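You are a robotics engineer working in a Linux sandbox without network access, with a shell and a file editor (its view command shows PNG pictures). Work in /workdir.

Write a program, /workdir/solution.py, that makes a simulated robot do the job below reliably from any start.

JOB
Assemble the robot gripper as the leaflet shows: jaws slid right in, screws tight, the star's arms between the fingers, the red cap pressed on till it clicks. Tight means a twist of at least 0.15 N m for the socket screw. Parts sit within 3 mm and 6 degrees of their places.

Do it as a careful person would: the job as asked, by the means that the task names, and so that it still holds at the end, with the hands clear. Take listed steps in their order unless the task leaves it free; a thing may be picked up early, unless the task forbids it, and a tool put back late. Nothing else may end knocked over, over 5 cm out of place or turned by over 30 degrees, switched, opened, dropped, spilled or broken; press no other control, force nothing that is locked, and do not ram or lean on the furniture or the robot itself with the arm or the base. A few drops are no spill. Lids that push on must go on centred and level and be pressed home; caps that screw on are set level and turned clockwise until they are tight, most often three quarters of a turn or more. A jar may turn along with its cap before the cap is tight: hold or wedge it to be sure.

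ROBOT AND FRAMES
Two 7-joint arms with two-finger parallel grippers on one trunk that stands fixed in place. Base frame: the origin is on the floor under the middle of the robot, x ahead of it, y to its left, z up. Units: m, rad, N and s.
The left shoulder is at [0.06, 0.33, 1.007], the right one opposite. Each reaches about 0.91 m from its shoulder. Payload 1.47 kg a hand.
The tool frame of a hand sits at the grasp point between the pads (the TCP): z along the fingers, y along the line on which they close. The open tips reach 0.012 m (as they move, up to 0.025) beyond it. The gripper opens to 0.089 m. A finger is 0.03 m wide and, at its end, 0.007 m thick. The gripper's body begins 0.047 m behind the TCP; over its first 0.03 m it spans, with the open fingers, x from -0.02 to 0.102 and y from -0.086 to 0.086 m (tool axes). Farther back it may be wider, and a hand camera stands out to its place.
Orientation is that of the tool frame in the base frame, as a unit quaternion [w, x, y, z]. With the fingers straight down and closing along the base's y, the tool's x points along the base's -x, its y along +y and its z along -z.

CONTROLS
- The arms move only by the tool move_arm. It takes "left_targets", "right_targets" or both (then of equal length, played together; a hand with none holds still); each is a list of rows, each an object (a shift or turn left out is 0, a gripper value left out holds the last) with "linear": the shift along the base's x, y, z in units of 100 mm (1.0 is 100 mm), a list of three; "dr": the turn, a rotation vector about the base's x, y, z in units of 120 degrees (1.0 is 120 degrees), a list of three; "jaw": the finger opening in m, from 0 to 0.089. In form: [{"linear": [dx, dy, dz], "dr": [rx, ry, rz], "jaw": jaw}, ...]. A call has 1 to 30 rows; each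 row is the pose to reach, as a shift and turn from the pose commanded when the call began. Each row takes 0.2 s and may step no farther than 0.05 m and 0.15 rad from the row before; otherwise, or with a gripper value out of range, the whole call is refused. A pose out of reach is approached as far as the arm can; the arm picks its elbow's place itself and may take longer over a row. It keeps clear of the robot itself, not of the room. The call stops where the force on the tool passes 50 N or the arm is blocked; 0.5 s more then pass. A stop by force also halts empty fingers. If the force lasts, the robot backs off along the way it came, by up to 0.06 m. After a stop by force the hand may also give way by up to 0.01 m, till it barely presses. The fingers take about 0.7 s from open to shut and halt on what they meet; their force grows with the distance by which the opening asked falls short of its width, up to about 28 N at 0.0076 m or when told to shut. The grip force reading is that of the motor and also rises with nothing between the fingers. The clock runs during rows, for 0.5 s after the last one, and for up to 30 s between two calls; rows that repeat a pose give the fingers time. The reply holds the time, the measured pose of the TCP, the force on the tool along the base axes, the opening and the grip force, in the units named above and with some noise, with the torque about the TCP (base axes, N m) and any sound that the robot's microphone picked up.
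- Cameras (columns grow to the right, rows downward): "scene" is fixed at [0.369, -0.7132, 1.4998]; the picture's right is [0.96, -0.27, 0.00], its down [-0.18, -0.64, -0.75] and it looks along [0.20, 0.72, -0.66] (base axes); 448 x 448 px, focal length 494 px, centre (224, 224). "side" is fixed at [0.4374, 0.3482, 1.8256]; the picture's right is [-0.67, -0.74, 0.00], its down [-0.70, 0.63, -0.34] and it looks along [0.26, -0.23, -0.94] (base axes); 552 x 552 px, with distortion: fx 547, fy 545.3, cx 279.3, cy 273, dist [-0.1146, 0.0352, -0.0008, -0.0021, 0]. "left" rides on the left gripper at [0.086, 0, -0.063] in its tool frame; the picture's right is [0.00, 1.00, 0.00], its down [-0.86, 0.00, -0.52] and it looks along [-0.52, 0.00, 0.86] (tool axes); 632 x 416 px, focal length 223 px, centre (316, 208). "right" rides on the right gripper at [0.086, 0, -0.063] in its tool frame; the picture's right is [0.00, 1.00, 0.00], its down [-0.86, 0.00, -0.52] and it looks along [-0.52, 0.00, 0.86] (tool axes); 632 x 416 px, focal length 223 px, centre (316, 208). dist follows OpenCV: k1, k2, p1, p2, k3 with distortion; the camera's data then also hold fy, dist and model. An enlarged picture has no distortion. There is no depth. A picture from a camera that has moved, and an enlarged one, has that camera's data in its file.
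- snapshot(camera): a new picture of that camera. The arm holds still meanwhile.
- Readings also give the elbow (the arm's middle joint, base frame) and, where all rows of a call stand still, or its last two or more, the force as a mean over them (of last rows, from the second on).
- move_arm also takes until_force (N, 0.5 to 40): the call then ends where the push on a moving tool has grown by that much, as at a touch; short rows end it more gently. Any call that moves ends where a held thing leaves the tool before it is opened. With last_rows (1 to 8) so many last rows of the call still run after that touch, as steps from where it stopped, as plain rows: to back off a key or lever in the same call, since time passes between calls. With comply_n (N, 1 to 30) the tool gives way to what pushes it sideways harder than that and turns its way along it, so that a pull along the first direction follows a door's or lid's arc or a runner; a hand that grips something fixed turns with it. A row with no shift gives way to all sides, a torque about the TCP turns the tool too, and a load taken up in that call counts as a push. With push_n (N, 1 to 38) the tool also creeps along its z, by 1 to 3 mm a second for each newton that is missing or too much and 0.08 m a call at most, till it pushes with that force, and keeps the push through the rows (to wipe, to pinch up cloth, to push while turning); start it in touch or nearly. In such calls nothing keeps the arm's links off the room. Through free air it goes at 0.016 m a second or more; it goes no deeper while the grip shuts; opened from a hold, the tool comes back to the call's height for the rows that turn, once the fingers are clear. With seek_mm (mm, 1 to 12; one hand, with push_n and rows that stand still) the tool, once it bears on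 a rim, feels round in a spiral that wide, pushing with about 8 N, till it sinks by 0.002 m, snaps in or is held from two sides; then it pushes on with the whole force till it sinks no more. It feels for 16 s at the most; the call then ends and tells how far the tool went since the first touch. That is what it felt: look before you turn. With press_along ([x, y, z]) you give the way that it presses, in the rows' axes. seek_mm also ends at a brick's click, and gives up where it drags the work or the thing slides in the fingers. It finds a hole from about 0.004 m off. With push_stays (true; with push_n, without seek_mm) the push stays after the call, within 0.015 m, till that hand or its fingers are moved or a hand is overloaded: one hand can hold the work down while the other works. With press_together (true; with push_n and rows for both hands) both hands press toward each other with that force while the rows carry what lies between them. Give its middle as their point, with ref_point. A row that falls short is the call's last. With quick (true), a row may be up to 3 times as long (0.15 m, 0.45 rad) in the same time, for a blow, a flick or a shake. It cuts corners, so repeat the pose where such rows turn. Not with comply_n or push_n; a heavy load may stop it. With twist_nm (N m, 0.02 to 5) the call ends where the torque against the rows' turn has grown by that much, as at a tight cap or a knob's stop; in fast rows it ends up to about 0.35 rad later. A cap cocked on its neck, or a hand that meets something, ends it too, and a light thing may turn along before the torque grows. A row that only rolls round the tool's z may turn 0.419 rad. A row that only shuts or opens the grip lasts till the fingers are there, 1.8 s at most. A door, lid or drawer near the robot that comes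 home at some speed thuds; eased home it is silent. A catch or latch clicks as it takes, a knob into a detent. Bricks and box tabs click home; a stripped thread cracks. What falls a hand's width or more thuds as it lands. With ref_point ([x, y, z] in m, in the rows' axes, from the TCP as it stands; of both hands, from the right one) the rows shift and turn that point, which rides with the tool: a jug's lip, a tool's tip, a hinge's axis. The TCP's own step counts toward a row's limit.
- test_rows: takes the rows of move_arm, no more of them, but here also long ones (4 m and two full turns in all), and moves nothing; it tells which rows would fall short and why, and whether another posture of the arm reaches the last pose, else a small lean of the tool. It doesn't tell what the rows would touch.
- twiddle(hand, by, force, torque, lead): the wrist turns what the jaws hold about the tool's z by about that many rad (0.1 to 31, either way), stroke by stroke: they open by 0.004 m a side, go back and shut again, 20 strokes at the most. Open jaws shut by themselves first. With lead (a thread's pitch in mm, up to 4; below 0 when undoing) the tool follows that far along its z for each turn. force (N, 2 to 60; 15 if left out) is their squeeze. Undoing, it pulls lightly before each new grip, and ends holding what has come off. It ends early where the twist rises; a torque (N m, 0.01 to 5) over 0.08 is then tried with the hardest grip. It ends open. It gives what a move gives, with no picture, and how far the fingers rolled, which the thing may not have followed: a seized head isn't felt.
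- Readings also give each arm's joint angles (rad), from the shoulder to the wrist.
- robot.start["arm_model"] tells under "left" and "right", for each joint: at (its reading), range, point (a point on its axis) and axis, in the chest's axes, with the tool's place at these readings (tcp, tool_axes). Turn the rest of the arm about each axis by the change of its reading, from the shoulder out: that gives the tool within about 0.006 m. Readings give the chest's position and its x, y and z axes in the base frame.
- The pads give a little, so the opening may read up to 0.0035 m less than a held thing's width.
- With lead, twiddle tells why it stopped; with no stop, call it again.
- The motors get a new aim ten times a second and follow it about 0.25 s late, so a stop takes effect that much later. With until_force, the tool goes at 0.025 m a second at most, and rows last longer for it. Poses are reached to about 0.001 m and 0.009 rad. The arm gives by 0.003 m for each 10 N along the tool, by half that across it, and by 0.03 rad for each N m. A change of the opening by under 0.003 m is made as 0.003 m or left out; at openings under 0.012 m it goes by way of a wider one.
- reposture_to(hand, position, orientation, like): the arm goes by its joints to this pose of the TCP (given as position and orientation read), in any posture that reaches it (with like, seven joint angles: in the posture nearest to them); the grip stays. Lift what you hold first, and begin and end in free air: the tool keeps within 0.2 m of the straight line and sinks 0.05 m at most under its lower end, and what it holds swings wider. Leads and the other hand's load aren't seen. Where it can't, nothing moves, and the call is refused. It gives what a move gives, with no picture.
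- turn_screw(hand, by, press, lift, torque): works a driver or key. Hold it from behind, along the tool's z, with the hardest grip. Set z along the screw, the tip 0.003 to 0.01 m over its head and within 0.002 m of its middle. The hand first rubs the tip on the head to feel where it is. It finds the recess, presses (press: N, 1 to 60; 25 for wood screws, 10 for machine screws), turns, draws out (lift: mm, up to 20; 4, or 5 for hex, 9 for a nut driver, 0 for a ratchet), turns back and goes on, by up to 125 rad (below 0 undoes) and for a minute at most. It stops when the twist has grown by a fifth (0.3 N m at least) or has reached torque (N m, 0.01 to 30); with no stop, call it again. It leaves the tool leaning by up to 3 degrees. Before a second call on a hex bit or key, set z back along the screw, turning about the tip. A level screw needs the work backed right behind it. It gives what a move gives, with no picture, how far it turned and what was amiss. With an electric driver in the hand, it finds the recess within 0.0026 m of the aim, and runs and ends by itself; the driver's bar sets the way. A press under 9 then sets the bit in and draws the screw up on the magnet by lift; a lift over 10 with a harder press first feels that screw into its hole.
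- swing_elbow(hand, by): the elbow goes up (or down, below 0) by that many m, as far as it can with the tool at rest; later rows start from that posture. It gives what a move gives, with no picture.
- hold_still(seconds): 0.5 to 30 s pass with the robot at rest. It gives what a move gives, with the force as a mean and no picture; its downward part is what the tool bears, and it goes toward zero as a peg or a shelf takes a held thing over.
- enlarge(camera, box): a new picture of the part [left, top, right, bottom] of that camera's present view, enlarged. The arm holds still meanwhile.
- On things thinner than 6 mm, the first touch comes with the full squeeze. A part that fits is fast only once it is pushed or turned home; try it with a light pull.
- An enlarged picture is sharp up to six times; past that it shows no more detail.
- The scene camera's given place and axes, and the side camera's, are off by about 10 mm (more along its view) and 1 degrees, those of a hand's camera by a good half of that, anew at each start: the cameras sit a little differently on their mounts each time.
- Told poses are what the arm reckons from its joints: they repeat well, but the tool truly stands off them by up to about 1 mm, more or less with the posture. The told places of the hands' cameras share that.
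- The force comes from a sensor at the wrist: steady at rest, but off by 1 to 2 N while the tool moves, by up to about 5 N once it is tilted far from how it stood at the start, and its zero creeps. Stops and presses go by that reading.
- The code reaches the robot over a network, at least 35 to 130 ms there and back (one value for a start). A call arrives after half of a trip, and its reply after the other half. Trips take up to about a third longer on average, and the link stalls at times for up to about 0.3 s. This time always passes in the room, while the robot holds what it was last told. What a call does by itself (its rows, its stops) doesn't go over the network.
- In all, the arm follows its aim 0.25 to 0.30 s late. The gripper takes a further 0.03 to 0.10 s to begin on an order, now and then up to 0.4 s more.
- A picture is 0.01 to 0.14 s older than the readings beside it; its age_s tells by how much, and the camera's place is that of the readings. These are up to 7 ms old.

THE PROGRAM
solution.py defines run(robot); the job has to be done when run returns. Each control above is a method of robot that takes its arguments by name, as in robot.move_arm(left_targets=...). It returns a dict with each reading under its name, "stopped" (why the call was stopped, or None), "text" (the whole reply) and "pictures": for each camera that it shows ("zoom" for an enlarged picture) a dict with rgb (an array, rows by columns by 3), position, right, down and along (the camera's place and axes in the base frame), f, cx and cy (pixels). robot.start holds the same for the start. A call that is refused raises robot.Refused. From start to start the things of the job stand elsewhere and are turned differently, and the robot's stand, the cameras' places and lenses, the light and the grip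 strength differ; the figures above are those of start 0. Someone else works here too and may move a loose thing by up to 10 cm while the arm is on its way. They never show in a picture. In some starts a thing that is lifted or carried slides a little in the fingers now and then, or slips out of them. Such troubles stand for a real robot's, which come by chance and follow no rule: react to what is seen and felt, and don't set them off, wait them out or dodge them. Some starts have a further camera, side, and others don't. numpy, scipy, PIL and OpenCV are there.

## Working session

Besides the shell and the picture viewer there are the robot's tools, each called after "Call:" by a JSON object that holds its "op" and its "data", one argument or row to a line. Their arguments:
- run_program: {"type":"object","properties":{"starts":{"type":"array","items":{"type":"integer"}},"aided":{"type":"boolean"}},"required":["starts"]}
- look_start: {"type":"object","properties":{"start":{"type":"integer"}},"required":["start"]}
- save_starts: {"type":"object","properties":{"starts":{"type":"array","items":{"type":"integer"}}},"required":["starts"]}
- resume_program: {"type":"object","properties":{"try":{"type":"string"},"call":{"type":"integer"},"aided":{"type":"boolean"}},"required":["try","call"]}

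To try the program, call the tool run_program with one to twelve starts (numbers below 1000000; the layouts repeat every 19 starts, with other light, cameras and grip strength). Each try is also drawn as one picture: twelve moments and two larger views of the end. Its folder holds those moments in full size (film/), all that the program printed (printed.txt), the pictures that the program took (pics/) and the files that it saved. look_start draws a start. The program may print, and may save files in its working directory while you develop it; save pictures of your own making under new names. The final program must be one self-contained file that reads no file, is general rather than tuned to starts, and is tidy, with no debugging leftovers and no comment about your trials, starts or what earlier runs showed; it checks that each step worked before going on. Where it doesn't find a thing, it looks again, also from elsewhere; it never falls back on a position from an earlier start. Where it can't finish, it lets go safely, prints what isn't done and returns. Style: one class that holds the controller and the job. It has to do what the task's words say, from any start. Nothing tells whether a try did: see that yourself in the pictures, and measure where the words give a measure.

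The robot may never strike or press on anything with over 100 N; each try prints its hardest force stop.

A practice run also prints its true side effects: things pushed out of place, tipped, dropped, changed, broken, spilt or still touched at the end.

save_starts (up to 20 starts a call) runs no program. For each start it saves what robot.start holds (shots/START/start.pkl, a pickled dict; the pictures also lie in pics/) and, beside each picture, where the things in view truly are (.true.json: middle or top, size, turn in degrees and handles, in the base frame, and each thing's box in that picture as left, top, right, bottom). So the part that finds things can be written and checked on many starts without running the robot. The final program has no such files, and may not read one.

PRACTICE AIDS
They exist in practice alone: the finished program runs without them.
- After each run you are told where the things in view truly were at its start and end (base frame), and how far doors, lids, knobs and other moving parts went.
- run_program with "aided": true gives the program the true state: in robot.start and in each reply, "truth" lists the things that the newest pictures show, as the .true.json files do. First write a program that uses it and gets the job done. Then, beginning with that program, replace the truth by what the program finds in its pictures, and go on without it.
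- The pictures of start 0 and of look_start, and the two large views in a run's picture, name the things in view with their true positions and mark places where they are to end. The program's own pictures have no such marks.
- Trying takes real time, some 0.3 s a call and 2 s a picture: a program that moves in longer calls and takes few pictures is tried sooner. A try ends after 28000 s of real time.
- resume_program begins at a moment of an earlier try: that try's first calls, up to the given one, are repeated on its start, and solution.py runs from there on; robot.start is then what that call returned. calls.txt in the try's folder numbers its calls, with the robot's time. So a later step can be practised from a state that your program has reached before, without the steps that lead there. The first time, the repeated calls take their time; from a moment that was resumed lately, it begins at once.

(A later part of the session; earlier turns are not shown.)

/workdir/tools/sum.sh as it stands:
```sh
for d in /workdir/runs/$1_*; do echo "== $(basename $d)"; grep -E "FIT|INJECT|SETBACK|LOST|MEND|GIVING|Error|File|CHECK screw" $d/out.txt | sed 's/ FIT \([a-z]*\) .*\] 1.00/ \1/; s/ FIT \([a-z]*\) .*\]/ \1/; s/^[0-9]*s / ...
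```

```bash
cd /workdir && ls && wc -l src/*.py && sh tools/sum.sh 034 600
```

```text
base.py
build.py
cal0.pkl
dev_collect.py
dev_hooks.py
e1.py
fit0.pkl
inject.py
pics
runs
shots
solution.py
src
start0
t1.py
t2.py
t3.py
t4.py
t5.py
t6.py
t7.py
tools
truth0.pkl
v
   342 src/a_geom.py
   208 src/b_models.py
   178 src/c_fit.py
   351 src/d_find.py
   332 src/e_motion.py
   294 src/f_survey.py
   239 src/g_handle.py
   403 src/h_job.py
  2347 total
== 034_start20
#55 sleeve;#75 piston;#96 jaw;#116 jaw;#137 jaw;#157 cover;#178 dowel;#198 dowel;#218 dowel;#238 finger;#258 finger;#279 finger;#302 screw;#323 screw;#343 screw;#482 T;#612 T;#769 T;#786 star;#806 cap;

== 034_start22
#91 sleeve;#112 piston;#132 jaw;#152 jaw;#173 jaw;#198 cover;#219 dowel;#239 dowel;#260 dowel 0.0000;#278 dowel;#299 finger;#320 finger;#340 finger;#361 screw;#381 screw;#404 screw;#549 T;#657 T;#760 T;#777 star;#798 cap;

== 034_start23
#60 sleeve;#81 piston;#101 jaw;#121 jaw;#141 jaw;#162 cover;#169 SETBACK the cover is not where it was ;#204 cover;#238 dowel;#258 dowel;#279 dowel;#300 finger;#323 finger;#343 finger;#360 finger;#382 screw;#402 screw;#423 screw;#443 screw;#451 SETBACK the screw is not where it was ;#486 MEND jaw [1.9 -0.1 0.0 -3.3];#502 screw;#709 T;#990 SETBACK the key can't be turned as it is held ;#1029 key 0.0620;#1047 key 0.0652;#1054 SETBACK the key is not where it was ;#1086 key 0.0620;#1104 key 0.0598;#1125 key;#1309 T;#1524 T;#1845 T;#1861 star;#1882 cap;

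== 034_start25
#55 sleeve;#77 piston;#98 jaw;#118 jaw;#146 jaw;#153 SETBACK the jaw is not where it was ;#185 jaw;#196 SETBACK the jaw slipped out of the fingers ;#232 jaw;#245 SETBACK the jaw slipped out of the fingers ;#276 jaw;#298 cover;#320 dowel;#341 dowel;#362 dowel;#384 finger;#405 finger;#428 finger;#448 screw;#474 screw;#494 screw 0.13;#512 screw 0.13;#662 T;#768 T;#861 T;#905 T;#922 star;#934 SETBACK the star slipped out of the fingers ;#967 star;#988 cap;

== 034_start29
#55 sleeve;#76 piston;#97 jaw;#117 jaw;#138 jaw;#160 cover;#167 SETBACK the cover is not where it was ;#203 cover;#224 dowel;#245 dowel;#266 dowel;#287 finger;#309 finger;#330 finger;#352 screw;#374 screw;#400 screw;#540 T;#652 T;#715 T;#824 T;#841 star;#863 cap;

== 034_start30

== 034_start31
#55 sleeve;#82 piston;#102 jaw;#122 jaw;#142 jaw;#162 cover;#183 dowel;#204 dowel;#224 dowel;#244 finger;#265 finger;#286 finger;#307 screw;#335 screw;#355 screw;#492 T;#598 T;#703 T;#720 star;#727 SETBACK the star is not where it was ;#758 star;#780 cap;

== 034_start36
#56 sleeve;#76 piston;#96 jaw;#116 jaw;#137 jaw;#159 cover;#181 dowel;#204 dowel;#226 dowel;#247 finger;#268 finger;#288 finger;#309 screw;#336 screw;#358 screw;#498 T;#609 T;#711 T;#755 T;#772 star;#793 cap;
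```

```bash
cd /workdir && cat src/e_motion.py
```

```text
# ---------------------------------------------------------------- the job

STOCK = {"rack": 1, "holder": 1, "key": 1, "star": 1, "piston": 1, "finger": 3, "jaw": 3, "sleeve": 1, "cover": 1,
         "cap": 1, "screw": 3, "dowel": 3}
# In the leaflet's order: what each part sits on, its poses there, how far (mm) it goes in and how far it must be
# guided; the rest of the way it slides by itself.
SEATS = {
    "sleeve": ("body", [mm(z=40)], 45, 12),
    "piston": ("body", [mm(z=40)], 45, 30),
    "jaw": ("body", [mm(rz=a) @ mm(38.5, 0, 66) for a in THIRDS], 48, 42),
    "cover": ("piston", [mm(z=45)], 66, 35),
    "dowel": ("jaw", [mm(14.5, 0, 19)], 12, 4.5),
    "finger": ("jaw", [mm(5.5, 0, 30.9)], 10, 5),
    "screw": ("finger", [mm(-10.5, 0, -0.9)], 14, 6),
    "key": ("holder", [mm(z=4, rz=90)], 45, 23),
    "star": ("piston", [mm(z=88, rz=60)], 23, 10),
    "cap": ("piston", [mm(z=102)], 9, 4.5),
}
# How much play (mm along and degrees about its own axes) a thing has in its place, and where it may stray to.
PLAY = {
    "holder": (2, 2, 1, 0, 0, 1), "rack": (2, 2, 1, 0, 0, 1),
    "sleeve": (0.5, 0.5, 3, 1, 1, 0), "piston": (0.4, 0.4, 0.3, 0.6, 0.6, 0),
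    "jaw": (1.5, 0.5, 0, 0, 0, 1.5), "cover": (1, 1, 1, 0, 0, 0), "dowel": (0.5, 0.5, 1, 0, 0, 0),
    "finger": (1.5, 1, 0.2, 0, 0, 3), "screw": (1, 1, 1, 0, 0, 0), "key": (1, 1, 2, 1, 1, 4),
    "star": (0.7, 0.7, 1, 0, 0, 4), "cap": (0.5, 0.5, 2, 0, 0, 0),
}
STRAYS = {
    "sleeve": [mm(z=z) for z in range(-28, 29, 4)],
    "jaw": [mm(x) for x in (-8, -4, 4, 8, 12, 16, 20)],
    "finger": [mm(x) for x in (-8, -4, 4, 8, 12, 16, 20)] + [mm(9, rz=a) @ mm(-9) for a in (-20, -10, 10, 20)],
    "screw": [mm(z=z) for z in (-4, -2, 2, 4)],
    "star": [mm(rz=a) for a in range(-60, 60, 6)],
    "cap": [mm(z=4), mm(z=8)],
}
HOVER = 12 * MM
BERTH = 22 * MM
SIDESTEPS = np.array([(0, 0), (0, 0), (-1, 0), (0, 1), (0, -1), (1, 0), (-0.7, 0.7), (-0.7, -0.7),
                      (-1.8, 0), (1.8, 0)]) * 0.8 * MM
SLEEVE_AIM = np.array([-0.7, 0]) * MM
# How far over its seat a part is let go where the fingers can't follow it.
FALLS = {("sleeve", "body"): 27 * MM, ("screw", "rack"): 8 * MM}
# At what angle from the upright and how far over the bench a part that is upside down is let go to tip over.
FLOPS = {"cover": (66, 20 * MM), "star": (66, 20 * MM), "cap": (66, 20 * MM), "screw": (125, 3 * MM)}
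SCREW_CIRCLE = 33.5 * MM
SCREW_HEAD = 27.8 * MM
SCREW_LEAD = 1.25 * MM / (2 * np.pi)
SOCKET = 3.8 * MM
KEY_HANDLE = mm(z=114)
KEY_HOVER = 40 * MM
BACKLASH = 7 * DEG
TIGHT = 0.3
PRESS_STEP = 3.5 * MM
HEX = 60 * DEG
MOST_STEPS = 90
MOST_SETBACKS = 5
MOST_LEAN = 62 * DEG
REACH = 0.91
OVERHEAD = 1.06
OVERHEAD_LEAN = (0, -15 * DEG, 0)


class GripperAssembly:
    """The controller of both arms and the job."""

    def __init__(self, robot):
        self.robot = robot
        self.models = build_models()
        self.grasps = {}
        self.arms = {hand: self.describe_arm(hand) for hand in HANDS}
        self.things = []
        self.clutter = []
        self.layovers = []
        self.surveys = self.setbacks = 0
        self.stock_known = self.reviewed = False
        self.body = self.bench = self.survey = self.reply = None
        self.working = "left"
        self.read(robot.start)
        for arm in self.arms.values():
            arm.sent, arm.mount = arm.tool, inv(arm.tool) @ arm.lens.told

    # ------------------------------------------------------------ arms

    def describe_arm(self, hand):
        start = self.robot.start
        chain = start["arm_model"][hand]
        points, axes = np.array(chain["point"]), np.array(chain["axis"])
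        forearm = points[4] - points[3]
        side = 1 if hand == "left" else -1
        return Record(
            name=hand, side=side, shoulder=points[0] + start["chest position"],
            upper=norm(points[3] - points[0]), fore=norm(forearm),
            crook=np.arccos(abs(forearm @ axes[4]) / norm(forearm)),
            wrist_offset=norm(np.cross(chain["tcp"] - points[5], axes[6])),
            length=abs((chain["tcp"] - points[5]) @ axes[6]),
            park=tool_pose((0.38, 0.55 * side, OVERHEAD), np.pi, OVERHEAD_LEAN),
            lens=make_view(start["pictures"][hand]), mount_error=np.eye(4), base_error=np.zeros(3),
            bias=np.zeros(3), held=None, grip=None, shunned=[])

    def read(self, reply):
        self.reply = reply
        for hand, arm in self.arms.items():
            w, x, y, z = reply[f"{hand}_orientation"]
            arm.told = np.array(reply[f"{hand}_position"])
            arm.tool = pose(arm.told + arm.bias, Rotation.from_quat([x, y, z, w]).as_rotvec())
            arm.force = np.array(reply[f"{hand}_ft_force"])
            arm.torque = np.array(reply[f"{hand}_torque"])
            arm.opening = reply[f"{hand}_gripper_width"]
            arm.joints = np.array(reply[f"{hand}_joint angles"])
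        return reply

    @staticmethod
    def posture(arm, tools):
        """The elbow-up posture for tool poses: its spare reach, wrist bend, wrist roll and first joints."""
        along = tools[..., :3, 2]
        flange = tools[..., :3, 3] - arm.length * along - arm.shoulder
        forearm = flange / norm(flange)[..., None]
        for _ in range(4):
            outward = forearm - (forearm * along).sum(-1, keepdims=True) * along
            outward /= norm(outward)[..., None] + 1e-9
            wrist = flange - arm.wrist_offset * outward
            span = np.clip(norm(wrist), 0.1, arm.upper + arm.fore - 1e-6)
            rise = np.arcsin(wrist[..., 2] / norm(wrist))
            lift = rise + np.arccos((arm.upper ** 2 + span ** 2 - arm.fore ** 2) / (2 * arm.upper * span))
            dip = rise - np.arccos((arm.fore ** 2 + span ** 2 - arm.upper ** 2) / (2 * arm.fore * span)) - arm.crook
            bearing = np.arctan2(wrist[..., 1], wrist[..., 0])
            forearm = np.stack([np.cos(dip) * np.cos(bearing), np.cos(dip) * np.sin(bearing), np.sin(dip)], -1)
        return Record(spare=arm.upper + arm.fore - norm(wrist), bearing=bearing, lift=lift, dip=dip,
                      wrist=wrist + arm.shoulder, bend=np.arccos(np.clip((forearm * along).sum(-1), -1, 1)),
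                      roll=np.arctan2((outward * tools[..., :3, 1]).sum(-1), (outward * tools[..., :3, 0]).sum(-1)))

    def strain(self, arm, tools):
        """How awkward tool poses are for an arm; infinite where it can't take them."""
        aim = self.posture(arm, tools)
        cost = (0.5 * np.exp((0.007 - aim.spare) / 0.008) + 0.03 * aim.roll ** 2 + np.exp((0.45 - aim.bend) / 0.12)
                + 0.2 * aim.bearing ** 2 + 3 * nearness(tools, arm.shunned, 0.7))
        apart = norm((aim.wrist - arm.shoulder * (1, -1, 1))[..., :2]) > 0.36
        return np.where((aim.spare > 0.007) & (abs(aim.roll) < 2.75) & (aim.bend > 0.33) & (aim.bend < 1.9)
                        & (aim.wrist[..., 0] > arm.shoulder[0] + 0.12) & apart, cost, np.inf)

    @staticmethod
    def failure(arm, tool, words):
        """The error to raise where something went wrong at a pose; later plans avoid that pose if they can."""
        arm.shunned.append(tool)
        return RuntimeError(words)

    def within_reach(self, arm, tool):
        """The pose, leaned outward as far as it takes to reach it."""
        outward = (tool[:3, 3] - arm.shoulder) * (1, 1, 0)
        axis = np.cross(outward / norm(outward), UP)
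        for _ in range(25):
            if self.posture(arm, tool).spare > 0.006:
                break
            tool = nudged(tool, turn=axis * 2 * DEG)
        return tool

    @staticmethod
    def aim(arm):
        """The pose last commanded; the arm comes to rest some tenths of a millimetre off it."""
        return pose(arm.bias) @ arm.sent

    def path(self, arm, goals, step, turn_step):
        """Poses through the goals, a row apart, turning the way that keeps the wrist inside its range."""
        start = self.aim(arm)
        now = self.posture(arm, start)
        roll = arm.side * arm.joints[6]
        wound = now.bearing + roll + wrap(now.roll - roll)
        poses = []
        for goal in goals:
            then = self.posture(arm, goal)
            (lean, yaw), (last_lean, last_yaw) = lean_and_yaw(start), lean_and_yaw(goal)
            expected = then.bearing + then.roll - wound
            turn = expected + wrap(last_yaw - yaw - expected)
            if abs(wrap(turn)) < 0.15:
                turn = wrap(turn)
            shift = goal[:3, 3] - start[:3, 3]
            count = int(max(norm(shift) / step, np.hypot(turn, norm(last_lean - lean)) / turn_step)) + 1
            poses += [tool_pose(start[:3, 3] + share * shift, yaw + share * turn, lean + share * (last_lean - lean))
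                      for share in np.arange(1, count + 1) / count]
            start, wound = goal, wound + turn
        return poses

    def play(self, arm, poses, jaw=None, **options):
        """Sends poses as rows, in as many calls as it takes. Gives why it stopped, or None."""
        while poses:
            line = [self.aim(arm)]
            while poses and len(line) <= 30 and norm(turn_between(line[0], poses[0])) < 2.9:
                line, poses = line + poses[:1], poses[1:]
            rows = [{"linear": ((row - line[0])[:3, 3] / 0.1).tolist(),
                     "dr": (turn_between(line[0], row) / (120 * DEG)).tolist()} for row in line[1:]]
            if jaw is not None:
                rows[0]["jaw"] = float(np.clip(jaw, 0, 0.089))
            stopped = self.read(self.robot.move_arm(**{f"{arm.name}_targets": rows}, **options))["stopped"]
            if stopped:
                passed = [between(a, b, share) for a, b in zip(line, line[1:]) for share in np.linspace(0, 1, 13)]
                reached = min(passed, key=lambda each: separation(each, arm.tool))
                line, poses = [reached if "row's line" in stopped else arm.tool], []
            arm.sent = pose(-arm.bias) @ line[-1]
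            if arm.held and (arm.opening < 3 * MM or "left the tool" in (stopped or "")):
                lost, arm.held = arm.held, None
                self.set_opening(arm, arm.opening + 5 * MM)
                raise RuntimeError(f"the {lost.kind} slipped out of the fingers")
        return self.reply["stopped"]

    def move(self, arm, *goals, step=0.045, turn_step=0.135, rest=0, **options):
        poses = self.path(arm, goals, step, turn_step)
        return self.play(arm, poses + poses[-1:] * rest, **options)

    def go(self, arm, *goals, **options):
        """A move that nothing should stop."""
        if self.move(arm, *goals, **options):
            raise self.failure(arm, arm.tool, f"the {arm.name} hand met something")

    def arrive(self, arm, *goals, **options):
        """Goes through free air and comes to rest. Where the arm then stands also tells where its aim lies."""
        self.go(arm, *goals, rest=2, **options)
        astray = separation(self.aim(arm), arm.tool) > 2.5 * MM
        if astray: self.note("  astray", self.apart(np.eye(4), self.aim(arm), arm.tool), arm.force, arm.joints) #DEV
        arm.sent = pose(-arm.bias) @ between(self.aim(arm), arm.tool, 1 if astray else 0.3)
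        if astray:
            self.go(arm, goals[-1], rest=2)
            if separation(goals[-1], arm.tool) > 0.03:
                arm.sent = pose(-arm.bias) @ arm.tool
                raise self.failure(arm, goals[-1], f"the {arm.name} arm falls short of its goal")

    def set_opening(self, arm, opening):
        self.play(arm, [self.aim(arm)], jaw=opening)

    def reposture(self, arm, tool):
        """Takes the arm to a pose by its joints, with the elbow up and the shoulder facing its way."""
        aim = self.posture(arm, tool)
        like = [-arm.side * aim.bearing, 1.39 - aim.lift, 0, aim.lift - aim.dip + 0.18, 0, aim.bend,
                arm.side * aim.roll]
        x, y, z, w = Rotation.from_matrix(tool[:3, :3]).as_quat()
        self.read(self.robot.reposture_to(hand=arm.name, position=(tool[:3, 3] - arm.bias).tolist(),
                                          orientation=[w, x, y, z], like=[float(angle) for angle in like]))
        arm.sent = pose(-arm.bias) @ arm.tool

    def skyline(self):
        """The height over which a hand passes above everything but the leaflet."""
        held = [arm.held for arm in self.arms.values()]
        tops = [carry(thing.place, thing.shape.hull)[:, 2].max() for thing in self.things
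                if not any(thing is other for other in held)]
        return 0.028 + max(*tops, self.body.place[2, 3] + self.models["key"].high[2])

    def aloft(self, arm, tool):
        """The pose, raised till the hand is over the skyline."""
        for _ in range(2):
            rise = self.skyline() - carry(tool, hand_corners(20))[:, 2].min()
            tool = self.within_reach(arm, raised(tool, max(rise, 0)))
        return tool

    def low_way(self, arm, goal):
        """Poses from over the hand to over a goal, no higher than it takes to give the things on the way a berth."""
        obstacles = self.scene(arm.held)
        points = np.r_[hand_model(round(arm.opening / MM)).points[::9], carry(arm.grip, arm.held.shape.skin[::5])]
        tools = [self.within_reach(arm, tool) for tool in (self.aim(arm), *self.path(arm, [goal], 0.015, 0.12))]
        heights = []
        for tool in tools:
            cloud = carry(tool, points)
            rises = self.bench + BERTH + np.arange(0, 0.2, 0.01) - cloud[:, 2].min()
            room = clearance(obstacles, (cloud + rises[:-1, None, None] * UP).reshape(-1, 3), BERTH)
            blocked = np.flatnonzero(room.reshape(-1, len(cloud)).min(1) < BERTH)
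            heights.append(tool[2, 3] + rises[max(blocked, default=-1) + 1])
        ramps = -0.015 * np.array([3, 2, 1, 0, 0, 0, 1, 2, 3])
        heights = ndimage.grey_dilation(heights, structure=ramps, mode="nearest")
        heights = np.minimum(np.maximum.accumulate([tools[0][2, 3], *heights])[1:],
                             np.maximum.accumulate([goal[2, 3], *heights[::-1]])[:0:-1])
        return [self.within_reach(arm, raised(tool, height - tool[2, 3])) for tool, height in zip(tools, heights)]

    def travel(self, arm, goal):
        """Up, across and down to a pose, with the other arm out of the way. A load is carried low and gently;
        if it touches down early, it has slid in the fingers and the hand stays that much higher."""
        if self.working != arm.name:
            self.park(self.arms[self.working])
        self.working = arm.name
        way = self.low_way(arm, goal) if arm.held else [self.aloft(arm, self.aim(arm)), self.aloft(arm, goal)]
        if arm.held: self.note("  way", np.array([tool[2, 3] for tool in way[::3]]) * 100) #DEV
        if not arm.held:
            self.arrive(arm, way[0], *way, way[-1], goal)
            return
        self.go(arm, way[0], *way, way[-1], between(goal, way[-1], BERTH / max(separation(goal, way[-1]), BERTH)),
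                step=0.022)
        if self.move(arm, goal, step=0.005, until_force=6):
            slide = (arm.tool - goal)[2, 3] + HOVER
            self.note("  early touch", slide) #DEV
            arm.grip, goal = inv(arm.tool) @ raised(arm.tool @ arm.grip, -slide), raised(goal, slide)
        self.arrive(arm, goal)

    def park(self, arm):
        """Takes an arm out of the way, and brings its elbow back up if it has wandered."""
        self.travel(arm, arm.park)
        if abs(arm.joints[2]) > 0.5:
            self.reposture(arm, arm.park)

    # ------------------------------------------------------------ pictures

    def calibrated(self, arm, view):
        """Sets a hand camera's view by the calibration, with the hand's own fingers as screens."""
        view.tool = pose(arm.base_error) @ view.told @ inv(arm.mount)
        view.camera = view.tool @ arm.mount @ arm.mount_error
        view.screens = [(self.models["fingertip"], view.tool @ place) for place in fingertip_poses(view.opening)]
        return view

    def look(self, arm, points):
        """A picture from the hand's camera, enlarged to the given points."""
        size = arm.lens.size
        spots = np.clip(pixels(arm.lens, carry(inv(arm.tool @ arm.mount @ arm.mount_error), points)), 0, size)
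        half = size / 2 * np.clip(((np.ptp(spots, axis=0) + 16) / size).max(), 1 / 6, 0.95)
        middle = np.clip((spots.min(0) + spots.max(0)) / 2, half, size - half)
        frame = np.round(np.r_[middle - half, middle + half]).astype(int).tolist()
        view = make_view(self.robot.enlarge(camera=arm.name, box=frame)["pictures"]["zoom"])
        view.opening, view.mount = arm.opening, inv(pose(-arm.bias) @ arm.tool) @ view.told
        arm.tool = self.calibrated(arm, view).tool
        arm.bias = view.tool[:3, 3] - arm.told
        return view

    def look_down(self, arm, x, y):
        """A wide view of the bench from high above a spot."""
        tool = self.within_reach(arm, tool_pose((np.clip(x - 0.04, 0.36, 0.76), y, OVERHEAD), np.pi, OVERHEAD_LEAN))
        if self.things:
            self.travel(arm, tool)
        else:
            self.go(arm, tool, rest=1)
        return self.look(arm, carry(arm.tool @ arm.mount, np.array([[-0.9, -0.9, 1], [0.9, 0.25, 1]])))

    def shift_frame(self, arm, shift, views=()):
        """Corrects where the hand is taken to be: the arm's own reckoning errs a little with its posture."""
        arm.base_error, arm.bias, arm.tool = arm.base_error + shift, arm.bias + shift, pose(shift) @ arm.tool
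        for view in views:
            self.calibrated(arm, view)
```

```bash
cd /workdir && cat src/f_survey.py
```

```text
    # ------------------------------------------------------------ finding things

    def scene(self, *but):
        """All known things but the given ones, as (model, pose). A held thing's place is where it was taken from."""
        held = {id(arm.held): arm.tool @ arm.grip for arm in self.arms.values() if arm.held}
        return self.clutter + [(thing.shape, held.get(id(thing), thing.place)) for thing in self.things
                               if not any(thing is other for other in but)]

    def each(self, kind, fitted=None):
        return [thing for thing in self.things if thing.kind == kind and fitted in (None, thing.fitted)]

    def add(self, kind, place):
        self.things.append(Record(kind=kind, shape=self.models[kind], place=place, fitted=kind == "body", seat=None,
                                  tight=False))
        return self.things[-1]

    def find_body(self):
        arm = self.arms["left"]
        self.working = arm.name
        for x, y in ((0.58, 0.1), (0.45, 0.0), (0.72, 0.0), (0.55, -0.15), (0.55, 0.3)):
            place, match = spot_body(self.look_down(arm, x, y), self.models["body"])
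            self.note("body", place[:3, 3], match) #DEV
            if match > 0.45:
                self.body = self.add("body", place)
                return
        raise RuntimeError("the gripper's body is not to be seen")

    def calibrate(self):
        """Each camera looks at its own fingertips and, from all round, at the body."""
        around = carry(self.body.place, np.array([(x, y, z) for x, y in arc(0.07, 0, 360) for z in (0.04, 0.085)]))
        seen = []
        for arm in self.arms.values():
            for start in (4.3, 4.0, 4.6):
                views = []
                for yaw in start - 1.4 * np.arange(4):
                    tool = tool_pose(self.body.place[:3, 3] + UP * 0.19, yaw * arm.side)
                    self.travel(arm, self.within_reach(arm, tool))
                    views.append(self.look(arm, around))
                    if len(views) == 2:
                        tips = [self.look(arm, carry(arm.tool, grid([-15, 15], [-28, 28], [-22, 26]) * MM))]
                arm.mount = rigid(np.mean([view.mount for view in views], 0))
                self.shift_frame(arm, np.zeros(3), views + tips)
                tips[0].screens = []
                arm.mount_error, place, match = fit_mount(tips, views, self.models["fingertip"], self.body.shape,
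                                                          self.body.place)
                self.note("mount", arm.name, arm.mount_error[:3, 3] / MM, place[:3, 3], match) #DEV
                if match.min() > 0.45:
                    break
                arm.mount_error = np.eye(4)
            else:
                raise RuntimeError(f"the {arm.name} camera could not be calibrated")
            seen.append(place)
        self.body.place = nudged(seen[0], (seen[1] - seen[0])[:3, 3] / 2, turn_between(*seen) / 2)
        self.bench = self.body.place[2, 3]
        for arm, place in zip(self.arms.values(), seen):
            self.shift_frame(arm, (self.body.place - place)[:3, 3])

    def take_stock(self):
        """Looks over the whole bench, each time from other spots, and finds anew all that isn't fitted."""
        middle, views = self.body.place[:3, 3], []
        offset = (0, 0.04, -0.04, 0.08, -0.08)[self.surveys % 5]
        self.surveys += 1
        for arm in sorted(self.arms.values(), key=lambda arm: arm.name != self.working):
            spots = [(-0.02, 0.05), (0.17, 0.13), (0.0, 0.27), (-0.17, 0.14), (-0.15, 0.42), (0.15, 0.42)]
            for x, y in spots if arm.name == self.working else spots[::-1]:
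                views.append(self.look_down(arm, middle[0] + x + offset, middle[1] + arm.side * (y + offset)))
        self.things = [thing for thing in self.things if thing.fitted or thing.kind in ("rack", "holder")]
        self.clutter = []
        self.survey = survey_of(views, middle - (0.36, 0.75, 0), (0.78, 1.5, 0.17), self.scene())
        self.clutter = self.survey.stands
        for kind, count in STOCK.items():
            for place in self.find(kind, count - len(self.each(kind))):
                explain(self.survey, self.models[kind], place)
                self.adopt(self.add(kind, place))
        self.clutter = self.clutter + strangers(self.survey)
        self.survey = Record(inland=self.survey.inland, corner=self.survey.corner)

    def find(self, kind, count):
        """The poses of up to so many things in the survey or on their seats. A close look judges doubtful finds."""
        shape, judged = self.models[kind], []
        seated = [(0, seat.host.place @ seat.offset) for seat in self.seats(kind) if seat.host.fitted]
        for score, place in find_things(self.survey, shape, count, self.scene()) + seated:
            if sum(each[0] > SURE for each in judged) == count:
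                break
            first = score #DEV
            arm = min(self.arms.values(),
                      key=lambda arm: norm(place[:3, 3] - arm.shoulder) - 0.1 * (arm.name == self.working))
            if norm(place[:3, 3] - arm.shoulder) > REACH:
                continue
            if score <= SURE:
                place, match, views = self.measure(arm, shape, place, np.pi, self.scene())
                marred = np.mean([blemish(view, shape, place, self.scene()) for view in views])
                buried = self.room(self.scene(), carry(place, shape.skin)).min() < -3.5 * MM
                score = match + 0.4 * (score - 0.5) - 0.6 * marred - 0.3 * buried
            judged.append((score, place))
            self.note("found", kind, first, score, place[:3, 3], place[2, 2]) #DEV
        return [place for score, place in sorted(judged, key=lambda each: -each[0])[:count] if score > 0.2]

    def adopt(self, thing):
        """Counts a thing as fitted if it was found on one of its seats."""
        for seat, place in itertools.product(self.seats(thing.kind), alike(thing.shape, thing.place)):
            error = inv(seat.host.place @ seat.offset) @ place
            limits = (45 if thing.kind == "jaw" else 5, 5, 10 if thing.kind == "screw" else 5)
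            if all(abs(error[:3, 3]) / MM < limits) and norm(turn_between(error, np.eye(4))) < 15 * DEG:
                thing.place, thing.seat, thing.fitted = place, seat, True
                return

    def free_spots(self, thing):
        """Bare places on the bench with room around them: one for both arms and one for each."""
        cells = np.argwhere(self.survey.inland[::3, ::3, None] > 20) * 3
        points = self.survey.corner + cells * CELL
        room = np.minimum(clearance(self.scene(thing), points + UP * 0.02, 0.12),
                          self.survey.inland[cells[:, 0], cells[:, 1]] * CELL)
        far = np.array([norm((points - arm.shoulder - (0.47, 0, 0))[:, :2]) for arm in self.arms.values()])
        both = norm(points[:, :2] - (0.5, 0))
        return [points[np.argmax(np.log(np.maximum(room - 0.03, 1e-6)) - 25 * away ** 2)] for away in (both, *far)]

    def stops(self, thing):
        """Where a thing can be left to be gripped anew, as (seat, place): on the bench, a screw also in the rack
        and the key, turned any way, in its holder. A hand that leans far can stand small parts on the rack's rim."""
        places = [pose(spot) @ place for spot in self.free_spots(thing) for rest in thing.shape.rests
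                  for place in spun(rest.place, 12, np.zeros(3)) if rest.steady]
        for rack in self.each("rack") if thing.kind in ("dowel", "cap") else ():
            x, y, z = rack.shape.solids[0].bounds[1] - np.array([1, 1, 0]) * (thing.shape.high[0] + 3 * MM)
            places += [pose(spot, UP * yaw * DEG) for spot in carry(rack.place, grid([-x, x], [-y, y], [z]))
                       if clearance(self.scene(rack, thing), spot + UP * [[5 * MM]], 0.04)[0] > 0.025
                       for yaw in range(0, 360, 20)]
        stops = [(None, place) for place in places]
        for host in self.each({"screw": "rack", "key": "holder"}.get(thing.kind)):
            top = host.shape.high[2]
            for hole in host.shape.solids[0].holes:
                if clearance(self.scene(host, thing), carry(host.place @ hole.at, UP * [[top + 3 * MM]]))[0] > 0.01:
                    seats = [Record(kind=thing.kind, host=host, offset=offset, depth=top - 4 * MM)
                             for offset in spun(hole.at @ mm(z=4), 12)]
                    stops += [(seat, self.release_place(seat)) for seat in seats]
        return stops

    def goals(self, thing, seats):
        """Where a thing is to go, as (seat, place). A low one that is upside down is let go on its edge just
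        over the bench, turned so far that it can't tip back."""
        shape = thing.shape
        if thing.kind in FLOPS and thing.place[2, 2] < -0.5:
            angle, height = FLOPS[thing.kind]
            tipped = [mm(ry=side * angle) @ pose(-shape.middle) for side in (-1, 1)]
            return [(None, raised(pose(spot) @ place, height - lowest(shape, place))) for spot in self.free_spots(thing)
                    for each in tipped for place in spun(each, 12, np.zeros(3))]
        return [(seat, place) for seat in seats for place in alike(shape, self.release_place(seat))]

    # ------------------------------------------------------------ planning grasps

    def room(self, obstacles, points):
        return np.minimum(clearance(obstacles, points, 10 * MM), points[:, 2] - self.bench)

    @staticmethod
    def crowding(there, higher):
        """The cost of having so little room at the grasp and just above it."""
        cost = np.exp(-np.maximum(there, 0) / (1.2 * MM)) + 1.5 * np.exp(-np.maximum(higher, 0) / (2.5 * MM))
        return np.where(np.minimum(there, higher) > 0.6 * MM, cost, np.inf)

    @staticmethod
    def forearm_clear(arm, tools, obstacles):
        """For which tool poses the forearm, which comes down as the hand leans, passes over the things."""
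        flange = tools[:, :3, 3] - arm.length * tools[:, :3, 2]
        back = (arm.shoulder - flange) * (1, 1, 0)
        back /= norm(back)[:, None]
        return np.all([clearance(obstacles, flange + back * way, ARM_RADIUS) >= ARM_RADIUS for way in (0.09, 0.18)], 0)

    def rough_costs(self, grasps, stops, obstacles, gap):
        """By arm, grasp and (seat, place): the strain of holding a thing so, there and on its way out.
        By grasp and place: the least crowding of the hand."""
        places = np.array([place for _, place in stops])
        ways = np.array([pose((place[:3, 0] if seat and seat.kind == "jaw" else UP)
                              * max(seat.depth + HOVER if seat else 0.085, 0.05)) for seat, place in stops])
        in_holder = np.array([seat is not None and seat.kind == "key" for seat, _ in stops])
        strain = np.full((2, len(grasps), len(places)), np.inf, np.float32)
        crowding = strain[0].copy()
        for (width, _), batch in itertools.groupby(range(len(grasps)),
                                                   lambda g: (grasps[g].width, g * len(places) // 5000)):
            batch = np.array(list(batch))
            tools = places @ np.array([grasps[g].tool for g in batch])[:, None]
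            corners = hand_corners(round((width + 2 * gap) / MM))
            bottom = (tools[..., 2, :3] @ corners.T).min(2) + tools[..., 2, 3]
            guided = ~in_holder | np.array([[shows_tip(inv(grasps[g].tool), width)] for g in batch])
            g, p = np.nonzero((tools[..., 2, 2] < -np.cos(MOST_LEAN)) & (bottom > self.bench) & guided)
            tools = tools[g, p]
            lean = np.arccos(np.clip(-tools[:, 2, 2], -1, 1))
            for costs, arm in zip(strain, self.arms.values()):
                cost = self.strain(arm, np.array([tools, ways[p] @ tools])).max(0) + lean ** 2 + 0.5 * lean ** 6
                costs[batch[g], p] = np.where(self.forearm_clear(arm, tools, obstacles), cost, np.inf)
            fair = np.isfinite(strain[:, batch[g], p].min(0))
            points = (corners @ tools[fair, :3, :3].swapaxes(1, 2) + tools[fair, None, :3, 3]).reshape(-1, 3)
            crowding[batch[g[fair]], p[fair]] = self.crowding(*(
                self.room(obstacles, points + UP * height).reshape(-1, len(corners)).min(1) for height in (0, 6 * MM)))
        return strain, crowding

    def exact_crowding(self, grasp, stop, obstacles, gap):
        """The crowding of the whole hand on its way to a (seat, place) and up from it, and its tightest spot.
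        It costs extra if the camera can't see the thing beforehand."""
        (seat, place), hand = stop, hand_model(round((grasp.width + 2 * gap) / MM))
        tool = target = place @ grasp.tool
        before = tool @ pose(-UP * (grasp.depth + 0.01))
        way = [raised(tool, height * MM) for height in (0, 6, 25, 55, 90)]
        if seat and seat.kind == "jaw":
            way += [pose(place[:3, 0] * (seat.depth + HOVER) * share) @ tool for share in (0.25, 0.5, 0.75, 1)]
            before = target = way.pop()
        points = np.array([carry(each, hand.points) for each in (*way, before, raised(before, 0.04))])
        room = self.room(obstacles, points.reshape(-1, 3)).reshape(len(points), -1) - hand.margins
        cost = self.crowding(room[0].min(), room[1:].min())
        if np.isfinite(cost) and (not seat or seat.kind == "jaw"):
            cost += 2 * screened(carry(target, UP * [[0.018]]), carry(before, LENS), obstacles, 0)[0]
        return cost, points.reshape(-1, 3)[room.argmin()]

    def revise(self, crowding, grasps, stops, g, p, obstacles, gap):
        """Makes one entry of a table of crowding exact. A clash rules out all entries that cover the same spot."""
        crowding[g, p], spot = self.exact_crowding(grasps[g], stops[p], obstacles, gap)
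        if np.isinf(crowding[g, p]):
            hand = hand_model(round((grasps[g].width + 2 * gap) / MM))
            same = np.array([[grasp.width == grasps[g].width] for grasp in grasps])
            g, p = np.nonzero(np.isfinite(crowding) & same)
            tools = np.array([grasp.tool for grasp in grasps])[g]
            spots = np.array([carry(inv(place), spot) for _, place in stops])[p]
            covered = distance(hand.solids, np.einsum("ni,nij->nj", spots - tools[:, :3, 3], tools[:, :3, :3])) < 0
            crowding[g[covered], p[covered]] = np.inf

    def proven(self, costs, crowding, grasps, stops, obstacles, gap):
        """A table of crowding that holds only exact entries, for promising grasps from all sorts of angles."""
        exact = np.full_like(crowding, np.inf)
        slants = np.round([grasp.tool[2, 2] for grasp in grasps], 1)
        for _ in range(200):
            done = np.isfinite(exact).any(1)
            glut = 0.2 * (slants[:, None] == slants[done]).sum(1) ** 2
            open_costs = costs + crowding + np.where(done, np.inf, glut)[:, None]
            g, p = np.unravel_index(open_costs.argmin(), exact.shape)
            if np.isinf(open_costs[g, p]) or done.sum() >= 60:
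                break
            self.revise(crowding, grasps, stops, g, p, obstacles, gap)
            exact[g, p] = crowding[g, p]
        return exact

    def plan(self, thing, seats, arm=None):
        """Chooses the arm, the grasp and where to take a thing: to one of its seats or, if no grasp serves
        both ends, to a place on the bench from which one does."""
        shape, obstacles = thing.shape, self.scene(thing)
        if thing.kind not in self.grasps:
            self.grasps[thing.kind] = grasps_of(shape, GRIP_FACES[thing.kind])
        grasps, arms = self.grasps[thing.kind], list(self.arms.values())
        holds = np.array([grasp.cost for grasp in grasps])
        starts = [(None, place) for place in alike(shape, thing.place)]
        ends = self.goals(thing, seats) or [(None, thing.place)]
        end_strain, end_crowding = self.rough_costs(grasps, ends, obstacles, 2.5 * MM)
        best = Record(cost=np.inf)
        for gap, by_stages in ((5 * MM, False), (2.5 * MM, False), (4 * MM, True), (2 * MM, False)):
            if by_stages:
                stops = self.stops(thing)
                strain, crowding = self.rough_costs(grasps, stops, obstacles, 5 * MM)
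                taking = strain + crowding
                if thing.kind == "screw":
                    sunk = [(seat, seat.host.place @ seat.offset if seat else place) for seat, place in stops]
                    taking = sum(self.rough_costs(grasps, sunk, obstacles, 5 * MM))
                last_leg = (holds + taking.min((0, 2)))[:, None] + end_strain.min(0)
                sure = self.proven(last_leg, end_crowding, grasps, ends, obstacles, 2.5 * MM)
                direct = onward = (end_strain + sure).min(2)
                repeats = nearness(np.array([place for _, place in stops]), self.layovers, 1.4)
                for _ in range(3):
                    later = (taking + (holds + onward)[..., None]).min((0, 1)) + 1 + 3 * repeats
                    onward = np.minimum(direct, (strain + crowding + later).min(2))
                ends = ends + stops
                end_strain, end_crowding = np.dstack([end_strain, strain + later]), np.hstack([end_crowding, crowding])
            strain, crowding = self.rough_costs(grasps, starts, obstacles, gap)
            extra = holds + 1.5 * MM / gap + np.array([[0.5 * (arm is not None and each is not arm)] for each in arms])
            exact = set()
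            while len(exact) < 600:
                costs = extra + (strain + crowding).min(2) + (end_strain + end_crowding).min(2)
                a, g = np.unravel_index(costs.argmin(), costs.shape)
                s, e = (strain[a, g] + crowding[g]).argmin(), (end_strain[a, g] + end_crowding[g]).argmin()
                if costs[a, g] >= best.cost - 0.15:
                    break
                self.revise(crowding, grasps, starts, g, s, obstacles, gap)
                if np.isfinite(crowding[g, s]):
                    self.revise(end_crowding, grasps, ends, g, e, obstacles, 2.5 * MM)
                exact.add((a, g, s, e))
                cost = extra[a, g] + strain[a, g, s] + crowding[g, s] + end_strain[a, g, e] + end_crowding[g, e]
                if cost < best.cost:
                    best = Record(cost=cost, arm=arms[a], grasp=grasps[g], gap=gap, start=starts[s][1],
                                  seat=ends[e][0], end=ends[e][1])
            self.note("  plan pass", gap, len(grasps), len(exact), best.cost) #DEV
            if best.cost < 6:
                break
        if np.isinf(best.cost):
            raise RuntimeError(f"there is no way to take hold of the {thing.kind}")
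        best.final = any(best.seat is seat for seat in seats)
        best.likeness = inv(best.end) @ (self.release_place(best.seat) if best.final else best.end)
        return best
```

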